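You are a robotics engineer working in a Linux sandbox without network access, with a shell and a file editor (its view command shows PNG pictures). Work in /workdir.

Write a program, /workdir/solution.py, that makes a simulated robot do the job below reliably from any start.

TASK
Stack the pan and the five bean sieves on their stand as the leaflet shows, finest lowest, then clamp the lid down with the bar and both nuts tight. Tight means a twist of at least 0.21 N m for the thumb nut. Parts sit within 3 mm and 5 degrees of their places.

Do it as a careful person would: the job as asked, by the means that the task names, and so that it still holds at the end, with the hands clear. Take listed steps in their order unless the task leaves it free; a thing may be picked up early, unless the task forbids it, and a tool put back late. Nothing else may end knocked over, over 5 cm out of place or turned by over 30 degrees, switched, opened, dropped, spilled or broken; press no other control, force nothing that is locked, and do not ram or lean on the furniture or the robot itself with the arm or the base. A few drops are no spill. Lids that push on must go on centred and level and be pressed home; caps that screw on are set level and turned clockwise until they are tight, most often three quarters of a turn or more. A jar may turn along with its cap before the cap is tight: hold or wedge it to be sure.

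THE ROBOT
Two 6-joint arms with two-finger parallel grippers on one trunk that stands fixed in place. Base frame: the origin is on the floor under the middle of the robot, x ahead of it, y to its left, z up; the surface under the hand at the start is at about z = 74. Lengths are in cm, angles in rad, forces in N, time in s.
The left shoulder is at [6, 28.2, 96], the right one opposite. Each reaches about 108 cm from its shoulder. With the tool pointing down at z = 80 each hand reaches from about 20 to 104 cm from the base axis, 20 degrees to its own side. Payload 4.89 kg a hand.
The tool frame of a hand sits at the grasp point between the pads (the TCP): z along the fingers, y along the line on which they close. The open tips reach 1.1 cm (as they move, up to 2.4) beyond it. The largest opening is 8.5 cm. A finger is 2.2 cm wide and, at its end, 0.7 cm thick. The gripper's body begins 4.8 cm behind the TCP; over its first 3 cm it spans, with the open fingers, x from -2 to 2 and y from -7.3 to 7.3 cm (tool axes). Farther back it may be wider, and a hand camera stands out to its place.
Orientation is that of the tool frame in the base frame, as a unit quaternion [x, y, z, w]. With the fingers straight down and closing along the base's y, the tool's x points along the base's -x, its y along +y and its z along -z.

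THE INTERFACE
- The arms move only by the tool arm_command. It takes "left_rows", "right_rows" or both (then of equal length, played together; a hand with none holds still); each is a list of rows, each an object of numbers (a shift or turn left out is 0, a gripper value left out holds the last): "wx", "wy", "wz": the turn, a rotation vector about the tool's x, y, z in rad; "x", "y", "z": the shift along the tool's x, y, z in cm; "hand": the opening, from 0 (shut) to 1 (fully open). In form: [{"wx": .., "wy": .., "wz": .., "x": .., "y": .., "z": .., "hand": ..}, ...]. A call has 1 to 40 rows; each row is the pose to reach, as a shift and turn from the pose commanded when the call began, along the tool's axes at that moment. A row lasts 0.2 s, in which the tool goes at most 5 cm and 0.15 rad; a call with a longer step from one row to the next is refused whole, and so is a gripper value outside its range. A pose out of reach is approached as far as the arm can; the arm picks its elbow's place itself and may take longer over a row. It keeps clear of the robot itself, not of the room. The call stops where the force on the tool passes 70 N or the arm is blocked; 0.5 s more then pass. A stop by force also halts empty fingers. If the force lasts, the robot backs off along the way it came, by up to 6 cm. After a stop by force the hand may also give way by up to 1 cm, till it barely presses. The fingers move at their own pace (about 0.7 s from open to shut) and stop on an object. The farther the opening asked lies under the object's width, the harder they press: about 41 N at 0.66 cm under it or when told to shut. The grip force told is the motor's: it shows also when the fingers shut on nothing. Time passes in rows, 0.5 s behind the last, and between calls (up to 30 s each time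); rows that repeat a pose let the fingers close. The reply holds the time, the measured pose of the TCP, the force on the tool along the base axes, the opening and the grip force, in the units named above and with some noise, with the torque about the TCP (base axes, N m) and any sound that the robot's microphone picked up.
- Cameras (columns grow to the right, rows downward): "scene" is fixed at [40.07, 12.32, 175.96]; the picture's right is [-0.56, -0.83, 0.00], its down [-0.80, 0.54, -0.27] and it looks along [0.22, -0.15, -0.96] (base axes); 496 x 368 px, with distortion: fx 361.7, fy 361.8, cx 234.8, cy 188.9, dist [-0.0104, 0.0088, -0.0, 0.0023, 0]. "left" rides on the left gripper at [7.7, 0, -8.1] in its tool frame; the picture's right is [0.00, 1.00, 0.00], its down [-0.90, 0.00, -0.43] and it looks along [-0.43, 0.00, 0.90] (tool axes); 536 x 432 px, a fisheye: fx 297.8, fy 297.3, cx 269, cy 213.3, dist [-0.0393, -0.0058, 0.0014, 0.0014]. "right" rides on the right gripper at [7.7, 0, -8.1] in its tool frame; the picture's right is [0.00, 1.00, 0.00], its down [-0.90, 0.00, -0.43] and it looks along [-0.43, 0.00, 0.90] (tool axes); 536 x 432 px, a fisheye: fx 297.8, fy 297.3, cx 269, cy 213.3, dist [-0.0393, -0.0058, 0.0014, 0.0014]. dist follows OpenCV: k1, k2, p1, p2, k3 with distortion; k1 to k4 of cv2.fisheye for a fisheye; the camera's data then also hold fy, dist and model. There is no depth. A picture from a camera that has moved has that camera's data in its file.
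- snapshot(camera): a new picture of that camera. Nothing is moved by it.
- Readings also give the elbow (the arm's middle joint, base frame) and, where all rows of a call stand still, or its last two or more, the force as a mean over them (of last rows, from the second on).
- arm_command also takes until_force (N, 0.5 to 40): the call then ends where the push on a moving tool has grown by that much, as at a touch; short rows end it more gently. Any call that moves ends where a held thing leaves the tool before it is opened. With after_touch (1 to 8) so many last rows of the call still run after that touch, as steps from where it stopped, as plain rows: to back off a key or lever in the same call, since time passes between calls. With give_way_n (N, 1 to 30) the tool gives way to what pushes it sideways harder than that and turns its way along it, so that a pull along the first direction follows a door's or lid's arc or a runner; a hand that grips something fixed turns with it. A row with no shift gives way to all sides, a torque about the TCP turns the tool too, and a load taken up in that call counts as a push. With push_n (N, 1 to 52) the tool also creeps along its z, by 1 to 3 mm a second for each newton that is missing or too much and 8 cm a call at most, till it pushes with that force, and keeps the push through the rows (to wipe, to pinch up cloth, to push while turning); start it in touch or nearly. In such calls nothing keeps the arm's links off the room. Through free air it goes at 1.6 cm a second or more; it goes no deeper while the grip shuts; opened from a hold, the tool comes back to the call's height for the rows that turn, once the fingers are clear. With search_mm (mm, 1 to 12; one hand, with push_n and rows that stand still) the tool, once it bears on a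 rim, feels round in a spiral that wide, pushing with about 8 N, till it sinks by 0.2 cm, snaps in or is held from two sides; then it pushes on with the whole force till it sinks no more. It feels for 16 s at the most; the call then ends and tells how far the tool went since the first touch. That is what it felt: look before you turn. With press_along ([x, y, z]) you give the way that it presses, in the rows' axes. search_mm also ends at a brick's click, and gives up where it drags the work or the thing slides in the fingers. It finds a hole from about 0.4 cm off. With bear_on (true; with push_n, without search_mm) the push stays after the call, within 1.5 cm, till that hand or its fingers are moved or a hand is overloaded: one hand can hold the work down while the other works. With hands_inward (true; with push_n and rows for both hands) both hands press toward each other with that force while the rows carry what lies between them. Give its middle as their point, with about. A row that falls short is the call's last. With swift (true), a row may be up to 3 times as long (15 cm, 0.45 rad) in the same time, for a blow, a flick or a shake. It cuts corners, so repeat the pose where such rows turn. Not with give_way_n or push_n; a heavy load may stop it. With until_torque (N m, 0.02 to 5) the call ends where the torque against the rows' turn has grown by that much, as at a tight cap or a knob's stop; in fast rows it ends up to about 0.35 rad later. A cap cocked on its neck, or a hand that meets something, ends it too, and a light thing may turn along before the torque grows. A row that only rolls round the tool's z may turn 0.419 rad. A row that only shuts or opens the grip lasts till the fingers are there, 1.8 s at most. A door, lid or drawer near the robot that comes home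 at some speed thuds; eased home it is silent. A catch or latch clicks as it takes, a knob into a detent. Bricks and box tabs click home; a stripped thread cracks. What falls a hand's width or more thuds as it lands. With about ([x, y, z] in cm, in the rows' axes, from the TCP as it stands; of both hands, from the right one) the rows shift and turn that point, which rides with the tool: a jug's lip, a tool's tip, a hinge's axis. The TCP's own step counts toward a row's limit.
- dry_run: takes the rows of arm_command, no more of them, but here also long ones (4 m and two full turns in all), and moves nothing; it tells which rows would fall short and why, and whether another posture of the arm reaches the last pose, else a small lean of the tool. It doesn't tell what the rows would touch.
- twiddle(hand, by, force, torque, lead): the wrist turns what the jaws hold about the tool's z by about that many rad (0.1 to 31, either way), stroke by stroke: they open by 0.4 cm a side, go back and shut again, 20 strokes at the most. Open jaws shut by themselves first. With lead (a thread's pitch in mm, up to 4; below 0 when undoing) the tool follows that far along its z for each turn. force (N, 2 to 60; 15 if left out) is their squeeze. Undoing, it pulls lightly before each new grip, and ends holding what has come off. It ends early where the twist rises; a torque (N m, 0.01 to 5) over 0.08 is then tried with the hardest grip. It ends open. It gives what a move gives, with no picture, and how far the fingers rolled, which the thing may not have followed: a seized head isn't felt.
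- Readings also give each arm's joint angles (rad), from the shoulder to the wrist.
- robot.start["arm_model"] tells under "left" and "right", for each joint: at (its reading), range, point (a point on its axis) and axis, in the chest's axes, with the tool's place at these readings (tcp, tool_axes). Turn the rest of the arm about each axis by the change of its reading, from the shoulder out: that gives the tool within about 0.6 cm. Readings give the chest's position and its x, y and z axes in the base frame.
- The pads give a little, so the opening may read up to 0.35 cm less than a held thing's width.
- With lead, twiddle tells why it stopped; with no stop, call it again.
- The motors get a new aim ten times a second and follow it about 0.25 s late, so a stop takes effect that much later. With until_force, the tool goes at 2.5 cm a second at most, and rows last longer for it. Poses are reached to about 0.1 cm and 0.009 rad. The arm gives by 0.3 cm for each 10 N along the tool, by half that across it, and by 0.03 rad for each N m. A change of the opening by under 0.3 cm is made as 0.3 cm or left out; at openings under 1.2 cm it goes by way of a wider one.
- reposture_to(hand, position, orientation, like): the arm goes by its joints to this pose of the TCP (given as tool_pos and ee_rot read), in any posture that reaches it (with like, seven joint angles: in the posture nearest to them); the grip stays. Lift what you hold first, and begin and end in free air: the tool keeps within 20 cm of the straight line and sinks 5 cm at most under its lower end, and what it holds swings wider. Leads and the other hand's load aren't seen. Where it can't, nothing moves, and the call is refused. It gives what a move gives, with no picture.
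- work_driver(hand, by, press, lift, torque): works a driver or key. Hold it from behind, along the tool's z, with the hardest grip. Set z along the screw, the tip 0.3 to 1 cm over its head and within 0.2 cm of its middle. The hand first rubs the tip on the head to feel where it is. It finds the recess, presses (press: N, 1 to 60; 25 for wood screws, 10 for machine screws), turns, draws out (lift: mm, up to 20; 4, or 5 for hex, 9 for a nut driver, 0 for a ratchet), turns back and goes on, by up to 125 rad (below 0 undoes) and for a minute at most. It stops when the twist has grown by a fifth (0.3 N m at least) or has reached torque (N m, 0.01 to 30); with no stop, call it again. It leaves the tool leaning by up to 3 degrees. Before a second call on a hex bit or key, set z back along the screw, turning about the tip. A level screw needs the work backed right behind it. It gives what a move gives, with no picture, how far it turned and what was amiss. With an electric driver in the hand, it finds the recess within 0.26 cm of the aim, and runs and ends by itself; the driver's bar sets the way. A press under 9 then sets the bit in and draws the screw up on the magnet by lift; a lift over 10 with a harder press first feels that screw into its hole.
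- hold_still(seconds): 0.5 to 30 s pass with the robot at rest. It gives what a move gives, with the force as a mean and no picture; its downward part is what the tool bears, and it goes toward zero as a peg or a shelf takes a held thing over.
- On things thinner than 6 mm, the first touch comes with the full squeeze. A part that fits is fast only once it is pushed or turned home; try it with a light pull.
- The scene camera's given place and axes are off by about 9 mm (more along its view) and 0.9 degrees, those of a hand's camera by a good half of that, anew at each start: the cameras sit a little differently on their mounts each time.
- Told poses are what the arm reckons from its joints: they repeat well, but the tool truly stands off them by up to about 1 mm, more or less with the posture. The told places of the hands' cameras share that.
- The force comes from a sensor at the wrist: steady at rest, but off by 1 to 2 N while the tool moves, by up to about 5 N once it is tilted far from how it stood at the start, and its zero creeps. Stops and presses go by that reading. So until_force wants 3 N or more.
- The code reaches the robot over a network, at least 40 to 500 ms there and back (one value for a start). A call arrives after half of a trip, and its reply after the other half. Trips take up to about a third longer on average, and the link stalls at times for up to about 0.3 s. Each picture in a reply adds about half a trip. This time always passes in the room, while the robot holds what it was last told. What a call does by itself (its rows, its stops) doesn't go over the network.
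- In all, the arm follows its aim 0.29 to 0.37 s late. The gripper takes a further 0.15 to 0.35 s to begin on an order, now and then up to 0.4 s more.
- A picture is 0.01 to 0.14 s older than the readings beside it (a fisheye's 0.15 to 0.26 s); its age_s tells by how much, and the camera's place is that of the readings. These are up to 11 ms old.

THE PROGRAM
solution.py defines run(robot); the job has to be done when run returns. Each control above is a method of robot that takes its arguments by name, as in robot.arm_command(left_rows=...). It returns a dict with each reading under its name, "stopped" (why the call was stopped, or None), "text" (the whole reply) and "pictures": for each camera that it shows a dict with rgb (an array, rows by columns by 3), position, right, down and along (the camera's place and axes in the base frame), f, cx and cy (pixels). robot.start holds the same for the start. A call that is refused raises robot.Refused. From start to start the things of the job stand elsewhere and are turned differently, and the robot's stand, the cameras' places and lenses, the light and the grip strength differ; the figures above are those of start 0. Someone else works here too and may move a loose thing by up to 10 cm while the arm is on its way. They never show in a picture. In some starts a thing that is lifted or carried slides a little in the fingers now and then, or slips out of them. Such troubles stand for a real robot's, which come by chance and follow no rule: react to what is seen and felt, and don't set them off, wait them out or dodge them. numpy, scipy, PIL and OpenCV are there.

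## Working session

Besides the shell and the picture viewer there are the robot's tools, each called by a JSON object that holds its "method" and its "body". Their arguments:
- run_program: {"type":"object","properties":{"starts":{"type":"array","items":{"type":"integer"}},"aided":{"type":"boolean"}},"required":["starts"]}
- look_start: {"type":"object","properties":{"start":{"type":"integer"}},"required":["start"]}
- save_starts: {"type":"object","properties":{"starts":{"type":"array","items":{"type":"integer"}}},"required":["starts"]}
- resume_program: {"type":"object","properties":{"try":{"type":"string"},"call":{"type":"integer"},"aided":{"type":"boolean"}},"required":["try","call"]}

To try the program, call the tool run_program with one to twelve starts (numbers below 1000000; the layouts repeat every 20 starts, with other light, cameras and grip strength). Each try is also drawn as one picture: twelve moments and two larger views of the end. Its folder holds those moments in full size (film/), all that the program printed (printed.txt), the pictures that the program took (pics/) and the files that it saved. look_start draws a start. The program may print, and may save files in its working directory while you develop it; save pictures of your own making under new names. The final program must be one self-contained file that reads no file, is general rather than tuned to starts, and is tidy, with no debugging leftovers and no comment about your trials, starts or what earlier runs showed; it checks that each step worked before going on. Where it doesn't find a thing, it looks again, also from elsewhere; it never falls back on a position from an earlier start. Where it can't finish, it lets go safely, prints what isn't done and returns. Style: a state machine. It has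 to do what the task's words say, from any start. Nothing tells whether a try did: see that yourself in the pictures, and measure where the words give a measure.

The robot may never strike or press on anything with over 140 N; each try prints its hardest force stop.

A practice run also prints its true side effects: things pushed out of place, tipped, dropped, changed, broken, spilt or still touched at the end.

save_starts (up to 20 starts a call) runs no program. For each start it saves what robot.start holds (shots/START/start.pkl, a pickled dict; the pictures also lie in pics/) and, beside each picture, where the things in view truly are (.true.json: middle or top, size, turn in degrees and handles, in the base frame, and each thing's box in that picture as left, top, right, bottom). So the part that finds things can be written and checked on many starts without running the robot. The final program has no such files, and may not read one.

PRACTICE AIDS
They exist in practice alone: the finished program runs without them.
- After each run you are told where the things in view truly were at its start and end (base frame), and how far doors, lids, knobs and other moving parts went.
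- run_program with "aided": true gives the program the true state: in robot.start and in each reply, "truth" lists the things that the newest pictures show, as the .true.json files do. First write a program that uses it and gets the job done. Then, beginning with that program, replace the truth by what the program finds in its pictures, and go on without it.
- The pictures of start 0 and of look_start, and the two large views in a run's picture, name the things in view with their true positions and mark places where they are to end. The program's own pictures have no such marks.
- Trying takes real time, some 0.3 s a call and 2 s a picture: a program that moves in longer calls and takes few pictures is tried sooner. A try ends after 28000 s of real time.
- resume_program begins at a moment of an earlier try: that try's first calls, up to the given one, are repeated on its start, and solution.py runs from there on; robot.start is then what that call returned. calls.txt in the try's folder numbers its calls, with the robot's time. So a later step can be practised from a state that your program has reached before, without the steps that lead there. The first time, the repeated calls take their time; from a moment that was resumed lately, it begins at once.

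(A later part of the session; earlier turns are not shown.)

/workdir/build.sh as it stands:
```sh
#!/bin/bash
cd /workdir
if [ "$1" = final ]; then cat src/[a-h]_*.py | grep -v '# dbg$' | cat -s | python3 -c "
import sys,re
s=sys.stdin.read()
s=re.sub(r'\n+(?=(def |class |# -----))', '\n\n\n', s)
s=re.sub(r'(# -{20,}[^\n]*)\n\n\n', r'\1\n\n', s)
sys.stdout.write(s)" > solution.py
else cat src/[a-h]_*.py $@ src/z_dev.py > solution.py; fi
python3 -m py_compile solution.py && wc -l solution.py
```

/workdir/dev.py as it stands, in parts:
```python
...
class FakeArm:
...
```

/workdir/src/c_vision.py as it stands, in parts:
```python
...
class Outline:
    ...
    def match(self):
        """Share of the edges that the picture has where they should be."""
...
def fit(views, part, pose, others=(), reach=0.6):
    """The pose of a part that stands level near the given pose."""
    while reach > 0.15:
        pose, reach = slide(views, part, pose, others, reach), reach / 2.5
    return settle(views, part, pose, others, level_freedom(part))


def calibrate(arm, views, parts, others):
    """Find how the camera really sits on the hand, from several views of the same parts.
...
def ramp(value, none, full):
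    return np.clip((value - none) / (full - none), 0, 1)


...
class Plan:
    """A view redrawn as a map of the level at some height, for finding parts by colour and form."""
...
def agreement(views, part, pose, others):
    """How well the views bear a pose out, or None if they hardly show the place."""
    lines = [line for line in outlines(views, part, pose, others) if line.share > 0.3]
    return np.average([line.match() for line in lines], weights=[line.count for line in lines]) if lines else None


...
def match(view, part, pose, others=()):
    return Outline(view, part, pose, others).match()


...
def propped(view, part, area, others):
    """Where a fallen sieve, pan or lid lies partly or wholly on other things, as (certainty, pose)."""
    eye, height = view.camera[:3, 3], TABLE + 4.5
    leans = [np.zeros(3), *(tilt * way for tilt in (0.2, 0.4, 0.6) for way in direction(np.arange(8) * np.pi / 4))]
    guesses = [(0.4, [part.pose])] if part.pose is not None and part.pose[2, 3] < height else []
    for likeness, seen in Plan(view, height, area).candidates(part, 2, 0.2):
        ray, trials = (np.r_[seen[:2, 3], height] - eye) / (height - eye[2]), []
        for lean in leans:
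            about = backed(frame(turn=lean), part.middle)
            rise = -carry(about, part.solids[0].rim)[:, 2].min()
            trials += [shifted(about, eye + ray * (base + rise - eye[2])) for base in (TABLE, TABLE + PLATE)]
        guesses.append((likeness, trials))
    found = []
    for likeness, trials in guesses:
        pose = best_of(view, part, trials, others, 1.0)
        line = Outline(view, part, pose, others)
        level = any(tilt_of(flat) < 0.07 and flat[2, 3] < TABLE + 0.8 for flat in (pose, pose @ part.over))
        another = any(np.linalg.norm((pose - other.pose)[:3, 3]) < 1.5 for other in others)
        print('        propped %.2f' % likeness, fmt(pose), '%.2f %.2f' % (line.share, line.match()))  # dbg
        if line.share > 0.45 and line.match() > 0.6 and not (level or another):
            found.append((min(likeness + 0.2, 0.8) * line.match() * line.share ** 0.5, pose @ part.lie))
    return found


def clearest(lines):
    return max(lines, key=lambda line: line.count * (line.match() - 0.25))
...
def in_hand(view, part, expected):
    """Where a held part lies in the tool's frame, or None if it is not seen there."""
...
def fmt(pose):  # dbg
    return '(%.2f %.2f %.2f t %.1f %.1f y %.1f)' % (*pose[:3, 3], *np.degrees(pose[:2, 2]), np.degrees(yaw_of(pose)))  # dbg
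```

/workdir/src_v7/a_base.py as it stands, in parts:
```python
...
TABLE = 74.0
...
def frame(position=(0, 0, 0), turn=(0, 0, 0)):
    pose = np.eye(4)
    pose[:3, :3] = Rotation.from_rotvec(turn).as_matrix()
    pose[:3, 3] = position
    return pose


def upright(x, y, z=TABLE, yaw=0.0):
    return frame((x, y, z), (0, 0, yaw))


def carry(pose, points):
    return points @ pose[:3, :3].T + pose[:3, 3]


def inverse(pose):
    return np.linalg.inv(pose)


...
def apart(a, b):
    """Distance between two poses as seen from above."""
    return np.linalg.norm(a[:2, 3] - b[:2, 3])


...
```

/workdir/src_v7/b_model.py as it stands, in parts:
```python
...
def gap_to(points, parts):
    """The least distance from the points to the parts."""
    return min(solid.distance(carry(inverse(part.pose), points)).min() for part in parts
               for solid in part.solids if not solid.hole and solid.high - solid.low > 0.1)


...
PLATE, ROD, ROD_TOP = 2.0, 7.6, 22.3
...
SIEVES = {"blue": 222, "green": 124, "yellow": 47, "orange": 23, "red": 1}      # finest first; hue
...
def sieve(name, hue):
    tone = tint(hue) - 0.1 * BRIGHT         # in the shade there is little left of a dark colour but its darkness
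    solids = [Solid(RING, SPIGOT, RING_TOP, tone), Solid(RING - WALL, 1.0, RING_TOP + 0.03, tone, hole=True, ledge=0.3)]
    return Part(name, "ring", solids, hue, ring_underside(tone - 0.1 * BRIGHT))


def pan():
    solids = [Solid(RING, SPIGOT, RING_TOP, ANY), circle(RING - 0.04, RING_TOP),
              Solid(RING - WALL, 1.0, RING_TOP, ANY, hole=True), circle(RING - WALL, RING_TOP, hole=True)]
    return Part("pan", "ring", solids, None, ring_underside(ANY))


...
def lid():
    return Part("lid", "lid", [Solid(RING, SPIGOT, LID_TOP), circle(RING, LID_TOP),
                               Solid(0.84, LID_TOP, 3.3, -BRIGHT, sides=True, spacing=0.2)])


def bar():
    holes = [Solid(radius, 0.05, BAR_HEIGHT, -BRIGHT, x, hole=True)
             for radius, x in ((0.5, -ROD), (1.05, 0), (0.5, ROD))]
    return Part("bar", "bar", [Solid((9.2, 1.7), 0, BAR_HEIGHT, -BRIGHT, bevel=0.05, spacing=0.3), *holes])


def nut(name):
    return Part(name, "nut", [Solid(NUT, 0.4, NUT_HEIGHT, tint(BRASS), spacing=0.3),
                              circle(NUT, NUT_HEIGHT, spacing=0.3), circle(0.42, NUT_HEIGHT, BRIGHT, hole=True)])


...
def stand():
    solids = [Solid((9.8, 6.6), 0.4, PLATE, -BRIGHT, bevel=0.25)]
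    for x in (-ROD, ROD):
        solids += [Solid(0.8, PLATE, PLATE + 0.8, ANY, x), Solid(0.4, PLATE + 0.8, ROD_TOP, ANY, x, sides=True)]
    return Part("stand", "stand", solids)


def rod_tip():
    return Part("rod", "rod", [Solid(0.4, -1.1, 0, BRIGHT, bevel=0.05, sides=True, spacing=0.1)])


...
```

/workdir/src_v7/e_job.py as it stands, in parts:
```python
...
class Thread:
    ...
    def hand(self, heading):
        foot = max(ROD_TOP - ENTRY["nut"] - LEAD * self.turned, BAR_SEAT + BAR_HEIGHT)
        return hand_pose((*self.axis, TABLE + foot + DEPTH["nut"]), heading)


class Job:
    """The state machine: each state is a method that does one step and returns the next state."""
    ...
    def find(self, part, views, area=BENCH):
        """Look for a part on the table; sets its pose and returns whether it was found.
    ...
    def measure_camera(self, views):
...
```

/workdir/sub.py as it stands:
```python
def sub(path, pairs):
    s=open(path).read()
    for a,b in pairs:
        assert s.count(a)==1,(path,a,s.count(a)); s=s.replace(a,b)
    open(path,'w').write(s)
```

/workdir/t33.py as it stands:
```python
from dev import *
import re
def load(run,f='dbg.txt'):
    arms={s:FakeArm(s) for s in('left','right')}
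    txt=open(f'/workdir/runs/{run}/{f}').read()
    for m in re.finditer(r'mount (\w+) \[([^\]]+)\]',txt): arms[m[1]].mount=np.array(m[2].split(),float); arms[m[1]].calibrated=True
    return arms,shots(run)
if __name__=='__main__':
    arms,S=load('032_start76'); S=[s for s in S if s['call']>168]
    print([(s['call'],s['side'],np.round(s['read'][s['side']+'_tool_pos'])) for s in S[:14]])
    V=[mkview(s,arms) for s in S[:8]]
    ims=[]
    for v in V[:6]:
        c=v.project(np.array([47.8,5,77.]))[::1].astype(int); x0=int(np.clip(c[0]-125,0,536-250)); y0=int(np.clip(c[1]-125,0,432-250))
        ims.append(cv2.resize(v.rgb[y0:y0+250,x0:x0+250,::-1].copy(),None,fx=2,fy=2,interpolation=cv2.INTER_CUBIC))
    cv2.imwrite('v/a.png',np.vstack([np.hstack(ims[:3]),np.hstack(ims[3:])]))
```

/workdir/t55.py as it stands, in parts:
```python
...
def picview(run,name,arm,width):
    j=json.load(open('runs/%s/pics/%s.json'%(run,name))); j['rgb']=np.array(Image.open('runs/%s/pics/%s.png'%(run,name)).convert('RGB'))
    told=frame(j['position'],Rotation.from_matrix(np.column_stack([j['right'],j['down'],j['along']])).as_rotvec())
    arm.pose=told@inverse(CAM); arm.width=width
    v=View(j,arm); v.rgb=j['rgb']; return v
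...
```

```bash
cd /workdir; ls runs/040_start94/pics | grep left.png | head -8 | tr '\n' ' '; cat > t56.py <<'EOF'
from t55 import *
run='040_start94'; a=FakeArm('left')
names=sorted(f[:-4] for f in os.listdir('runs/%s/pics'%run) if f.endswith('left.png'))[1:7]
vs=[picview(run,n,a,8.5) for n in names[::-1]]
T=dict(stand=(59.7,-13.8,-91),pan=(63.2,-44.6,0),blue=(43.3,7.6,0),green=(38.2,-36.4,0),yellow=(67.9,18.6,0),orange=(72.4,3.8,0),red=(37.3,-11.8,0),lid=(73.5,-14.5,0),bar=(49.5,-12.8,-90))
P=dict(stand=stand(),pan=pan(),lid=lid(),bar=bar(),**{n:sieve(n,h) for n,h in SIEVES.items()})
for n,p in P.items(): p.pose=upright(*T[n][:2],TABLE,np.radians(T[n][2]))
oth=lambda p:[q for q in P.values() if q is not p]
marks=[P[n] for n in ('stand',*SIEVES,'bar')]
for p,pose in zip(marks,calibrate(a,vs,marks,oth)): p.pose=pose
a.calibrated=True; print(a.mount, fmt(P['stand'].pose))
N=nut('nut'); N.pose=upright(58.7,1.6)
v=picview(run,'259_left',a,4.2); N.pose=fit([v],N,N.pose,(),0.6); print('on table',fmt(N.pose),fmt(v.hand))
v=picview(run,'264_left',a,2.95); hold=inverse(v.hand)@N.pose; print('grip',fmt(v.hand))
for n in '264 268 272 276 279 283 286 291 294 298 301 305 308 313 316 320 323 327 333 336'.split():
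    v=picview(run,n+'_left',a,2.95); hold=in_hand(v,N,hold); N.pose=v.hand@hold; print(n,'nut',fmt(N.pose))
    if n in('268','272','333','336'):
        e=P['stand'].pose@frame((-ROD,0,ROD_TOP)); m=rod_tip(); p=fit([v],m,e,[N],0.3); print('   ROD',fmt(e),fmt(p),agreement([v],m,p,[N]))
EOF
python t56.py; for f in runs/032_start*/dbg.txt; do awk '/^== /{s=$2" "$3" "$4} /touched/{ if (s ~ /nut/) print s,$0}' $f; done | cut -c1-110 | head -40
```

```text
000_left.png 003_left.png 009_left.png 017_left.png 021_left.png 025_left.png 029_left.png 130_left.png [ 0.232 -0.421 -0.309 -0.004  0.009 -0.004] (59.63 -13.89 74.00 t 0.0 0.0 y -90.8)
on table (58.61 1.48 74.00 t 0.0 0.0 y 0.0) (58.68 1.71 85.74 t -0.0 0.3 y 135.0)
grip (58.41 1.45 76.91 t -0.1 -0.2 y 135.0)
      in hand nut (-0.15 0.02 2.91 t -0.1 -0.2 y 135.0) 0.89 | loose (-0.15 0.05 2.88 t 0.9 -1.1 y 135.0) 0.92 
264 nut (58.53 1.35 74.00 t -0.0 0.0 y 0.0)
      in hand nut (-0.15 0.02 2.91 t -0.1 -0.2 y 135.0) 0.86 | loose (-0.20 0.03 2.94 t 1.2 -0.7 y 135.0) 0.86 
268 nut (62.49 -7.74 100.64 t -0.3 -0.1 y 14.3)
   ROD (59.74 -6.29 96.30 t 0.0 0.0 y -90.8) (59.67 -6.25 96.30 t 0.0 0.0 y -90.8) 0.9032258064516129
      in hand nut (-0.15 0.02 2.91 t -0.1 -0.2 y 135.0) 0.89 | loose (-0.16 0.03 2.91 t 0.8 -0.7 y 135.0) 0.89 
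272 nut (59.72 -6.25 99.82 t 0.4 -0.1 y 14.3)
   ROD (59.74 -6.29 96.30 t 0.0 0.0 y -90.8) (59.69 -6.26 96.30 t 0.0 0.0 y -90.8) 1.0
      in hand nut (-0.14 0.02 2.91 t -0.1 -0.2 y 135.0) 0.92 | loose (-0.06 0.03 2.82 t -0.0 -0.5 y 135.0) 0.95 
276 nut (59.64 -6.28 96.28 t 0.0 0.2 y 13.9)
      in hand nut (-0.14 0.02 2.91 t -0.1 -0.2 y 135.0) 0.92 | loose (-0.23 0.03 2.97 t 1.1 -0.5 y 135.0) 0.92 
279 nut (59.62 -6.28 97.76 t 0.0 0.2 y 13.9)
      in hand nut (-0.13 0.02 2.91 t -0.0 -0.2 y 135.0) 0.80 | loose (-0.19 0.01 2.88 t 3.7 0.4 y 134.9) 0.95 LOOSE
283 nut (59.72 -6.27 96.31 t -2.9 2.0 y 14.0)
      in hand nut (-0.19 0.02 2.88 t 3.7 0.4 y 134.9) 0.95 | loose (-0.16 0.05 2.83 t 4.1 -0.5 y 134.9) 0.97 
286 nut (59.68 -6.24 97.82 t -2.9 1.9 y 14.0)
      in hand nut (-0.19 0.02 2.88 t 3.7 0.4 y 134.9) 0.92 | loose (-0.08 0.04 2.78 t 3.0 -0.3 y 134.9) 0.92 
291 nut (59.91 -6.28 96.28 t -2.9 2.6 y 14.5)
      in hand nut (-0.19 0.02 2.88 t 3.7 0.4 y 134.9) 0.94 | loose (-0.13 0.03 2.81 t 3.6 0.1 y 134.9) 0.94 
294 nut (59.94 -6.30 97.79 t -2.9 2.6 y 14.5)
      in hand nut (-0.19 0.02 2.88 t 3.7 0.4 y 134.9) 0.94 | loose (-0.09 0.03 2.78 t 3.1 0.1 y 134.9) 0.94 
298 nut (59.55 -6.07 96.27 t -2.8 2.6 y 14.0)
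      in hand nut (-0.19 0.02 2.88 t 3.7 0.4 y 134.9) 0.92 | loose (-0.14 0.04 2.82 t 3.6 -0.1 y 134.9) 0.94 
301 nut (59.57 -6.08 97.71 t -2.8 2.6 y 14.0)
      in hand nut (-0.19 0.02 2.88 t 3.7 0.4 y 134.9) 0.91 | loose (-0.10 0.03 2.79 t 3.1 0.0 y 134.9) 0.91 
305 nut (59.61 -6.46 96.29 t -3.2 2.2 y 14.0)
      in hand nut (-0.19 0.02 2.88 t 3.7 0.4 y 134.9) 0.91 | loose (-0.35 0.02 3.01 t 5.2 0.0 y 134.8) 0.94 
308 nut (59.62 -6.47 97.81 t -3.2 2.3 y 14.0)
      in hand nut (-0.19 0.02 2.88 t 3.7 0.4 y 134.9) 0.89 | loose (-0.09 0.05 2.77 t 3.0 -0.3 y 134.9) 0.91 
313 nut (59.82 -6.09 96.29 t -2.9 2.2 y 14.3)
      in hand nut (-0.20 0.02 2.88 t 3.7 0.4 y 134.9) 0.91 | loose (-0.13 0.04 2.80 t 3.6 -0.1 y 134.9) 0.91 
316 nut (59.84 -6.10 97.75 t -2.9 2.2 y 14.3)
      in hand nut (-0.21 0.02 2.87 t 3.7 0.4 y 134.9) 0.89 | loose (-0.14 0.02 2.75 t 5.5 0.4 y 134.8) 0.95 
320 nut (59.49 -6.30 96.24 t -2.9 2.2 y 14.3)
      in hand nut (-0.21 0.02 2.87 t 3.7 0.4 y 134.9) 0.91 | loose (-0.35 0.02 2.94 t 7.1 0.1 y 134.7) 0.97 
323 nut (59.51 -6.30 97.72 t -2.9 2.2 y 14.4)
      in hand nut (-0.22 0.02 2.87 t 3.7 0.4 y 134.9) 0.97 | loose (-0.09 0.04 2.72 t 4.2 -0.3 y 134.9) 1.00 
327 nut (59.84 -6.45 96.22 t 0.9 -0.5 y 14.1)
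      in hand nut (-0.23 0.02 2.87 t 3.7 0.4 y 134.9) 0.95 | loose (-0.43 0.01 3.03 t 6.4 0.4 y 134.8) 0.97 
333 nut (62.37 -7.92 100.73 t 0.9 -0.5 y 14.0)
   ROD (59.74 -6.29 96.30 t 0.0 0.0 y -90.8) (59.68 -6.25 96.30 t 0.0 0.0 y -90.8) 0.8709677419354839
      in hand nut (-0.22 0.02 2.87 t 3.7 0.4 y 134.9) 0.97 | loose (-0.17 0.03 2.78 t 4.8 -0.1 y 134.9) 1.00 
336 nut (59.77 -6.37 99.62 t 0.8 -0.4 y 14.1)
   ROD (59.74 -6.29 96.30 t 0.0 0.0 y -90.8) (59.69 -6.28 96.30 t 0.0 0.0 y -90.8) 0.8387096774193549
lower first nut       touched True short 0.37 [-0.   -0.02] [-0.1  0.5  0.6]
lower first nut       touched True short 0.03 [0.06 0.  ] [0.2 0.7 1. ]
lower second nut       touched True short 0.39 [-0.02 -0.07] [0.  0.6 1.2]
lower second nut       touched True short 0.08 [ 0.08 -0.03] [-0.2  0.4  0.7]
lower first nut       touched True short 0.37 [0.   0.02] [-0.1  0.2  1. ]
lower first nut       touched True short 0.03 [0.05 0.05] [-0.1  0.   0.8]
lower second nut       touched True short 0.36 [ 0.03 -0.02] [-0.3  0.   1. ]
lower second nut       touched True short 0.38 [-0.02  0.02] [-0.1  0.1  0.6]
lower second nut       touched True short 0.05 [-0.08  0.11] [-2.1  2.3  0.7]
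lower first nut       touched True short 0.04 [0.03 0.  ] [ 0.7  0.5 -2. ]
lower second nut       touched True short 0.08 [0.04 0.03] [-0.3  0.4  0.3]
lower first nut       touched True short 0.35 [ 0.01 -0.03] [-0.2 -1.6  1.1]
lower first nut       touched True short 0.04 [0.11 0.04] [ 0.5 -0.7  0. ]
lower second nut       touched True short 0.04 [ 0.12 -0.07] [ 3.1 -2.2 -0.9]
lower first nut       touched True short 0.06 [0.04 0.03] [0.6 0.6 1.6]
lower second nut       touched True short 0.07 [0.03 0.02] [-0.3 -0.5  1.5]
lower first nut       touched True short 0.33 [0.08 0.05] [1.7 1.2 1. ]
lower first nut       touched True short 0.41 [0.   0.01] [1.1 0.7 1.7]
lower first nut       touched True short 0.05 [-0.08  0.09] [-3.3  1.4  0.5]
lower second nut       touched True short 0.03 [0.01 0.02] [0.9 1.6 0.8]
lower first nut       touched True short 0.38 [-0.08 -0.02] [0.2 0.  1.7]
lower first nut       touched True short 0.04 [ 0.1  -0.07] [ 2.5 -2.7  1.6]
lower second nut       touched True short 0.06 [ 0.06 -0.02] [-0.5 -1.   1.3]
lower first nut       touched True short 0.05 [0.05 0.03] [0.4 0.5 0.2]
lower second nut       touched True short 0.38 [ 0.03 -0.04] [-0.3 -0.2  0.9]
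lower second nut       touched True short 0.04 [0.1  0.02] [ 0.3 -0.3  0.5]
lower first nut       touched True short 0.03 [ 0.07 -0.05] [-0.5  0.   1.3]
lower second nut       touched True short 0.04 [ 0.1  -0.02] [3.4 0.4 0.8]
lower first nut       touched True short 0.03 [0.08 0.08] [1.3 1.2 0.5]
lower second nut       touched True short 0.34 [0.02 0.03] [0.3 0.1 0.7]
lower second nut       touched True short 0.35 [-0.02  0.  ] [0.2 0.2 1.3]
lower second nut       touched True short 0.01 [0.02 0.02] [-0.2 -0.2  0.5]
lower first nut       touched True short 0.01 [0.04 0.02] [-0.3  0.6  0.4]
lower second nut       touched True short 0.02 [0.08 0.02] [-0.5  0.6  1.4]
```

```bash
cd /workdir && grep -l "fallen_sightings" t*.py; head -c 1500 t41.py; echo; echo ----; head -c 1800 t42.py; echo; tail -3 o41b.txt o42b.txt | cut -c1-200; ls cases | wc -l; nproc
```

```text
t42.py
t44.py
t55.py
from dev import *
import io,contextlib
W=pickle.load(open('wheels.pkl','rb')); ims=[]
YAW={0:-120,1:30,2:30,3:30,4:-58,5:-58,6:-58,7:-58,8:60,9:60,10:60,11:-120,12:-120,13:60,14:55,15:55,16:-120,17:60,18:-60,19:-60,20:-60,21:90,22:-90}
for i,(r,d,mount,fing,n,pose,O,c) in enumerate(W):
    v=View.__new__(View); v.__dict__.update(d); v.arm=FakeArm(v.side); v.arm.mount=mount; v.arm.calibrated=True
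    v.fingers=[(f,s[1]) for f,s in zip(fing,hand_solids(2.05 if v.hand[2,3]<95 else 8.5))]
    p=pan() if n=='pan' else sieve(n,SIEVES[n]); O=mkparts(O); m=wheel(p)
    y=np.radians(YAW[i]); p.pose=upright(*(c[:2]+.4*direction(y)[:2]+np.random.randn(2)*.4),74,y)@p.side
    b=io.StringIO()
    with contextlib.redirect_stdout(b): f=rolled(v,p,O)
    print(i,n,v.hand[2,3].round(),b.getvalue().strip()[-10:],[('%.2f'%e[0],(carry(e[1],1.8*UP)-c).round(2)) for e in f])
    if v.hand[2,3]<95 and i in (2,9,11,14,17,19,22,0) and f:
        q=v.project(c).astype(int); x0=int(np.clip(q[0]-110,0,536-220)); y0=int(np.clip(q[1]-110,0,432-220))
        ims.append(overlay(v,[(m,f[0][1]@inverse(m.lie))],2,None,crop=(x0,y0,x0+220,y0+220)))
ims+=[0*ims[0]]*8; cv2.imwrite('v/a.png',np.vstack([np.hstack(ims[:4]),np.hstack(ims[4:8])]))

----
# fallen rings: is the way up read right?
from t33 import *
from t16 import parts_of
import sys,io,contextlib,gc
from multiprocessing import Pool
def work(run):
    f='dbg.txt' if os.path.exists(f'runs/{run}/dbg.txt') else 'printed.txt'
    arms,S=load(run,f); out=[]; seen={}; first={}
    for s in S:
        if s['side']=='scene' or not s['truth']: continue
        P=parts_of(s['truth'])
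        for p in P:
            if p.kind!='ring': continue
            c=np.array(p.t['centre']); first.setdefault(p.name,c)
            if s['call']<40 or c[2]>79 or (np.linalg.norm(c-first[p.name])<1 and p.t['tilt']<5): continue
            st=[q for q in P if q.kind=='stand']
            if st and np.linalg.norm(c[:2]-st[0].pose[:2,3])<1: continue
            v=mkview(s,arms); d=np.linalg.norm(c-v.camera[:3,3])
            O=[q for q in P if q is not p and q.t['tilt']<5 and q.t['centre'][2]<95]
            if v.arm.width<1.9 or d>46 or v.hand[2,3]<84 or not v.shows(c[None]+UP,O)[0]: continue
            l=seen.setdefault((p.name,p.t['tilt']//5,round(c[0]),round(c[1])),[])
            if len(l)>=3 or any(np.linalg.norm(v.hand[:3,3]-e)<6 for e in l) or 60<p.t['tilt']<120: continue
            l.append(v.hand[:3,3]); p.pose=None; t0=time.time()
            with contextlib.redirect_stdout(io.StringIO()): F=fallen_sightings(v,p,((c[0]-12,c[0]+12),(c[1]-12,c[1]+12)),O)
            p.pose=p.true; F.sort(key=lambda e:-e[0])
            if not F: res='NONE'
            else:
                ce,pose=F[0]; err=np.linalg.norm(carry(pose,1.8*UP)-c); tl=np.degrees(tilt_of(pose))
                res='%s %.2f err %.1f tilt %.0f'%('ok' if err<0.8 and abs(tl-p.t['tilt'])<6 else 'WRONG',ce,err,tl)
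            out.append('%s c%d %s t%d d%.0f: %s %.0fs'%(run,s['call'],p.name,p.t['tilt'],d,res,time.time
21
2tail: option used in invalid context -- 3
```

```bash
cd /workdir && tail -n 8 t42.py; ls -la o42*; grep -c ": ok" o42b.txt; grep -vc ": ok" o42b.txt; grep -v ": ok" o42b.txt | cut -c1-140 | head -20; awk '{print $1}' o42b.txt | sort -u | tr '\n' ' '; awk '{s+=$NF} END{print "secs",s}' o42b.txt
```

```text
            else:
                ce,pose=F[0]; err=np.linalg.norm(carry(pose,1.8*UP)-c); tl=np.degrees(tilt_of(pose))
                res='%s %.2f err %.1f tilt %.0f'%('ok' if err<0.8 and abs(tl-p.t['tilt'])<6 else 'WRONG',ce,err,tl)
            out.append('%s c%d %s t%d d%.0f: %s %.0fs'%(run,s['call'],p.name,p.t['tilt'],d,res,time.time()-t0))
    del S; gc.collect()
    return out
if __name__=='__main__':
    for run in sys.argv[1:]: print('\n'.join(work(run)),flush=True)
-rw-r--r-- 1 agent agent 5623 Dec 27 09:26 o42a.txt
-rw-r--r-- 1 agent agent 5138 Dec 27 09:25 o42b.txt
87
2
019_start1014 c147 yellow t29 d20: NONE 3s
020_start1026 c103 blue t29 d20: NONE 3s
019_start1012 019_start1014 019_start1017 020_start1026 020_start1027 020_start1029 028_start1051 028_start1053 028_start1055 028_start1058 secs 253
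```

```bash
cd /workdir && python - <<'EOF'
from sub import sub
sub('src/c_vision.py',[
("""            found.append((min(likeness + 0.2, 0.8) * line.match() * line.share ** 0.5, pose @ part.lie))
    return found


def clearest""","""            borne = gap_to(carry(pose, np.vstack([part.solids[0].rim, part.solids[0].rim / 2])), others) < 1.5
            certainty = min(likeness + 0.2, 0.8) * line.match() * line.share ** 0.5
            found.append((certainty * (1.0 if borne else 0.8), pose @ part.lie))
    return found


def clearest""")])
EOF
python t55.py | grep "fallen"
export OMP_NUM_THREADS=1 OPENBLAS_NUM_THREADS=1
(python t42.py 019_start1012 019_start1014 019_start1017 020_start1026 020_start1027 > o42c1.txt 2>&1 &
python t42.py 020_start1029 028_start1051 028_start1053 028_start1055 028_start1058 > o42c2.txt 2>&1; wait)
cat o42c1.txt o42c2.txt > o42c.txt; grep -c ": ok" o42c.txt; grep -v ": ok" o42c.txt | cut -c1-140
python - <<'EOF'
import re
def rd(f): 
    d={}
    for l in open('/workdir/'+f):
        m=re.match(r'(.*): (ok|WRONG) (\S+)',l)
        if m: d[m[1]]=float(m[3])
    return d
a,b=rd('o42b.txt'),rd('o42c.txt')
for k in a:
    if k in b and abs(a[k]-b[k])>0.06: print(k,a[k],b[k])
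EOF
```

```text
   fallen [('0.59', '(52.14 -31.11 74.00 t 0.0 0.0 y 0.0)')]
   fallen [('0.59', '(52.17 -31.09 74.00 t 0.0 0.0 y 0.0)'), ('0.42', '(51.19 -31.08 79.53 t 1.8 -0.6 y -180.0)')]
   fallen [('0.50', '(52.12 -31.05 74.00 t 0.0 0.0 y 0.0)'), ('0.43', '(52.29 -30.34 78.32 t -2.2 -13.5 y 179.6)')]
   fallen [('0.57', '(52.15 -31.12 74.00 t 0.0 0.0 y 0.0)')]
   fallen [('0.57', '(52.13 -31.09 74.00 t 0.0 0.0 y 0.0)'), ('0.41', '(51.16 -31.15 79.58 t 1.3 0.2 y -180.0)')]
   fallen [('0.52', '(52.12 -31.05 74.00 t 0.0 0.0 y 0.0)'), ('0.43', '(52.28 -30.34 78.32 t -2.1 -13.7 y 179.6)')]
   fallen [('0.58', '(52.18 -31.12 74.00 t 0.0 0.0 y 0.0)')]
   fallen [('0.62', '(52.11 -31.10 74.00 t 0.0 0.0 y 0.0)')]
52
019_start1014 c54 pan t10 d42: NONE 3s
019_start1014 c147 yellow t29 d20: NONE 2s
020_start1026 c97 blue t29 d43: NONE 0s
020_start1026 c103 blue t29 d20: NONE 2s
020_start1029 c57 pan t7 d44: WRONG 0.44 err 0.7 tilt 0 3s
020_start1029 c178 yellow t25 d41: NONE 2s
028_start1051 c57 pan t168 d41: WRONG 0.52 err 1.0 tilt 180 3s
028_start1053 c54 pan t0 d46: WRONG 0.42 err 1.5 tilt 168 3s
028_start1053 c57 pan t0 d43: WRONG 0.50 err 1.1 tilt 167 3s
028_start1053 c122 green t0 d20 0.52 0.61
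028_start1058 c60 pan t0 d22 0.23 0.6
020_start1027 c98 blue t0 d22 0.61 0.67
```

```bash
cd /workdir && cp src/c_vision.py /tmp/c_new.py && cp src_v7/c_vision.py src/c_vision.py
export OMP_NUM_THREADS=1 OPENBLAS_NUM_THREADS=1
(python t42.py 019_start1012 019_start1014 019_start1017 020_start1026 020_start1027 > o42d1.txt 2>&1 &
python t42.py 020_start1029 028_start1051 028_start1053 028_start1055 028_start1058 > o42d2.txt 2>&1; wait)
cp /tmp/c_new.py src/c_vision.py
cat o42d1.txt o42d2.txt > o42d.txt; diff <(sed 's/ [0-9]*s$//' o42d.txt) <(sed 's/ [0-9]*s$//' o42c.txt); grep -c ": ok" o42d.txt o42c.txt
```

```text
9c9
< 019_start1014 c60 pan t10 d22: ok 0.58 err 0.2 tilt 10
---
> 019_start1014 c60 pan t10 d22: ok 0.63 err 0.2 tilt 10
29,30c29,30
< 020_start1027 c57 pan t0 d22: ok 0.56 err 0.1 tilt 0
< 020_start1027 c95 blue t0 d42: WRONG 0.59 err 0.8 tilt 169
---
> 020_start1027 c57 pan t0 d22: ok 0.59 err 0.1 tilt 0
> 020_start1027 c95 blue t0 d42: ok 0.56 err 0.1 tilt 0
58c58
< 028_start1058 c60 pan t0 d22: ok 0.23 err 0.2 tilt 0
---
> 028_start1058 c60 pan t0 d22: ok 0.60 err 0.2 tilt 0
o42d.txt:51
o42c.txt:52
```

```bash
cd /workdir && cat > t57.py <<'EOF'
from t55 import *
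import io,contextlib,types
def oldplain(self): return ramp(self.vivid, 0.25, 0.15) * ramp(self.light, 0.45, 0.6)
newplain=Plan.plain
def survey(run):
    arms=[FakeArm('left'),FakeArm('right')]
    J=Job.__new__(Job); J.arms=arms; J.stand,J.bar=stand(),bar(); J.nuts=[nut('first nut'),nut('second nut')]
    J.layers=[pan(),*(sieve(n,h) for n,h in SIEVES.items()),lid()]; J.order=[*J.layers,J.bar,*J.nuts]; J.attempts=dict.fromkeys(J.order,0); J.back=np.inf; J.placed=[]
    pics={a.side:sorted(f[:-4] for f in os.listdir('runs/%s/pics'%run) if f.endswith(a.side+'.png'))[1:8] for a in arms}
    views=[picview(run,pics[a.side][k],a,8.5) for k in (0,1) for a in arms]
    J.find(J.stand,views)
    for a in arms:
        J.arm=a
        for n in pics[a.side][2:6]: views.insert(0,picview(run,n,a,8.5))
        J.measure_camera([v for v in views if v.arm is a])
    out=[]
    keep={p:p.pose for p in J.order}
    for pl in (oldplain,newplain):
        Plan.plain=pl
        for p in J.order: p.pose=keep[p]
        for p in sorted(J.order,key=lambda p:p.name=='pan'):
            if p.pose is None: J.find(p,views)
        out.append([J.layers[0].pose,J.layers[-1].pose])
    return out
for run in sys.argv[1:]:
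    with contextlib.redirect_stdout(io.StringIO()) as b: o=survey(run)
    c=[l.split()[2] for l in b.getvalue().splitlines() if 'find pan' in l or 'find lid' in l]
    print(run,[None if p is None else p[:2,3].round(1).tolist() for p in o[1]],'moved',[None if a is None or b is None else round(apart(a,b),2) for a,b in zip(*o)],c,flush=True)
EOF
export OMP_NUM_THREADS=1 OPENBLAS_NUM_THREADS=1
(python t57.py $(ls runs | grep ^039_) > o57a.txt 2>&1 & python t57.py $(ls runs | grep ^040_) > o57b.txt 2>&1; wait); cat o57a.txt o57b.txt
```

```text
039_start80 [[68.5, -28.5], [83.6, -14.5]] moved [np.float64(0.0), np.float64(0.0)] ['0.80', '0.52', '0.80', '0.52']
039_start81 [[52.2, -31.3], [82.3, -14.0]] moved [np.float64(0.0), np.float64(0.0)] ['0.80', '0.46', '0.80', '0.52']
039_start82 [[74.5, -22.8], [77.6, -6.6]] moved [np.float64(0.0), np.float64(0.0)] ['0.80', '0.38', '0.80', '0.38']
039_start83 [[77.5, -23.3], [78.5, -9.6]] moved [np.float64(0.0), np.float64(0.0)] ['0.80', '0.46', '0.80', '0.46']
039_start84 [[70.4, -24.0], [78.6, -9.4]] moved [np.float64(0.0), np.float64(0.0)] ['0.79', '0.39', '0.79', '0.39']
039_start85 [[79.5, -28.7], [83.4, -14.5]] moved [np.float64(0.0), np.float64(0.0)] ['0.80', '0.31', '0.80', '0.31']
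039_start86 [[82.9, -23.4], [83.3, -9.6]] moved [np.float64(0.0), np.float64(0.0)] ['0.80', '0.37', '0.80', '0.37']
039_start87 [[69.3, -46.4], [72.5, -22.5]] moved [np.float64(0.0), np.float64(0.0)] ['0.80', '0.55', '0.80', '0.55']
039_start88 [[76.7, -40.9], [78.6, -24.4]] moved [np.float64(0.0), np.float64(0.0)] ['0.79', '0.56', '0.79', '0.56']
039_start89 [[82.3, -22.6], [83.4, -9.7]] moved [np.float64(0.0), np.float64(0.0)] ['0.80', '0.50', '0.80', '0.50']
039_start90 [[72.7, -40.0], [77.8, -18.4]] moved [np.float64(0.0), np.float64(0.0)] ['0.80', '0.54', '0.80', '0.54']
039_start91 [[72.6, -41.4], [72.6, -24.0]] moved [np.float64(0.0), np.float64(0.0)] ['0.80', '0.46', '0.80', '0.46']
040_start100 [[68.6, -28.5], [83.6, -14.4]] moved [np.float64(0.0), np.float64(0.0)] ['0.80', '0.47', '0.80', '0.47']
040_start101 [[52.1, -31.1], [82.2, -13.8]] moved [np.float64(0.0), np.float64(0.0)] ['0.80', '0.48', '0.80', '0.57']
040_start102 [[74.4, -22.9], [77.4, -6.6]] moved [np.float64(0.0), np.float64(0.0)] ['0.80', '0.48', '0.80', '0.48']
040_start103 [[77.5, -23.3], [78.5, -9.8]] moved [np.float64(0.0), np.float64(0.0)] ['0.80', '0.56', '0.80', '0.56']
040_start92 [[72.7, -29.3], [69.0, -14.7]] moved [np.float64(0.0), np.float64(0.0)] ['0.55', '0.37', '0.55', '0.37']
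040_start93 [[75.6, -23.4], [78.6, -8.4]] moved [np.float64(0.0), np.float64(0.0)] ['0.80', '0.50', '0.80', '0.50']
040_start94 [[63.1, -44.6], [73.6, -14.5]] moved [np.float64(0.0), np.float64(0.0)] ['0.80', '0.52', '0.80', '0.52']
040_start95 [[92.6, -35.4], [88.4, -9.5]] moved [np.float64(0.0), np.float64(0.0)] ['0.80', '0.62', '0.80', '0.62']
040_start96 [[77.5, -39.8], [83.4, -18.6]] moved [np.float64(0.0), np.float64(0.0)] ['0.80', '0.36', '0.80', '0.36']
040_start97 [[81.0, -40.5], [72.9, -13.2]] moved [np.float64(0.0), np.float64(0.0)] ['0.80', '0.50', '0.80', '0.50']
040_start98 [[72.4, -35.0], [72.9, -17.9]] moved [np.float64(0.0), np.float64(0.0)] ['0.80', '0.52', '0.80', '0.52']
040_start99 [[72.7, -26.4], [78.5, -9.5]] moved [np.float64(0.0), np.float64(0.0)] ['0.80', '0.40', '0.80', '0.40']
```

```bash
cd /workdir && ./build.sh final && diff final_v7.py solution.py; awk 'length>120' solution.py | wc -l; grep -c "dbg" solution.py; cp solution.py final_v8.py; cp -r src src_v8
```

```text
1761 solution.py
519a520
>         self.ceiling = 255 / view.white.max()
528c529,531
<         return ramp(self.vivid, 0.25, 0.15) * ramp(self.light, 0.45, 0.6)
---
>         """Grey or white. Glare counts as white, whatever the colour of the light."""
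>         capped = np.minimum(self.image, self.ceiling)
>         return ramp(np.ptp(capped, axis=2) / capped.max(2), 0.25, 0.15) * ramp(self.light, 0.45, 0.6)
663c666,668
<             found.append((min(likeness + 0.2, 0.8) * line.match() * line.share ** 0.5, pose @ part.lie))
---
>             borne = gap_to(carry(pose, np.vstack([part.solids[0].rim, part.solids[0].rim / 2])), others) < 1.5
>             certainty = min(likeness + 0.2, 0.8) * line.match() * line.share ** 0.5
>             found.append((certainty * (1.0 if borne else 0.8), pose @ part.lie))
0
0
```

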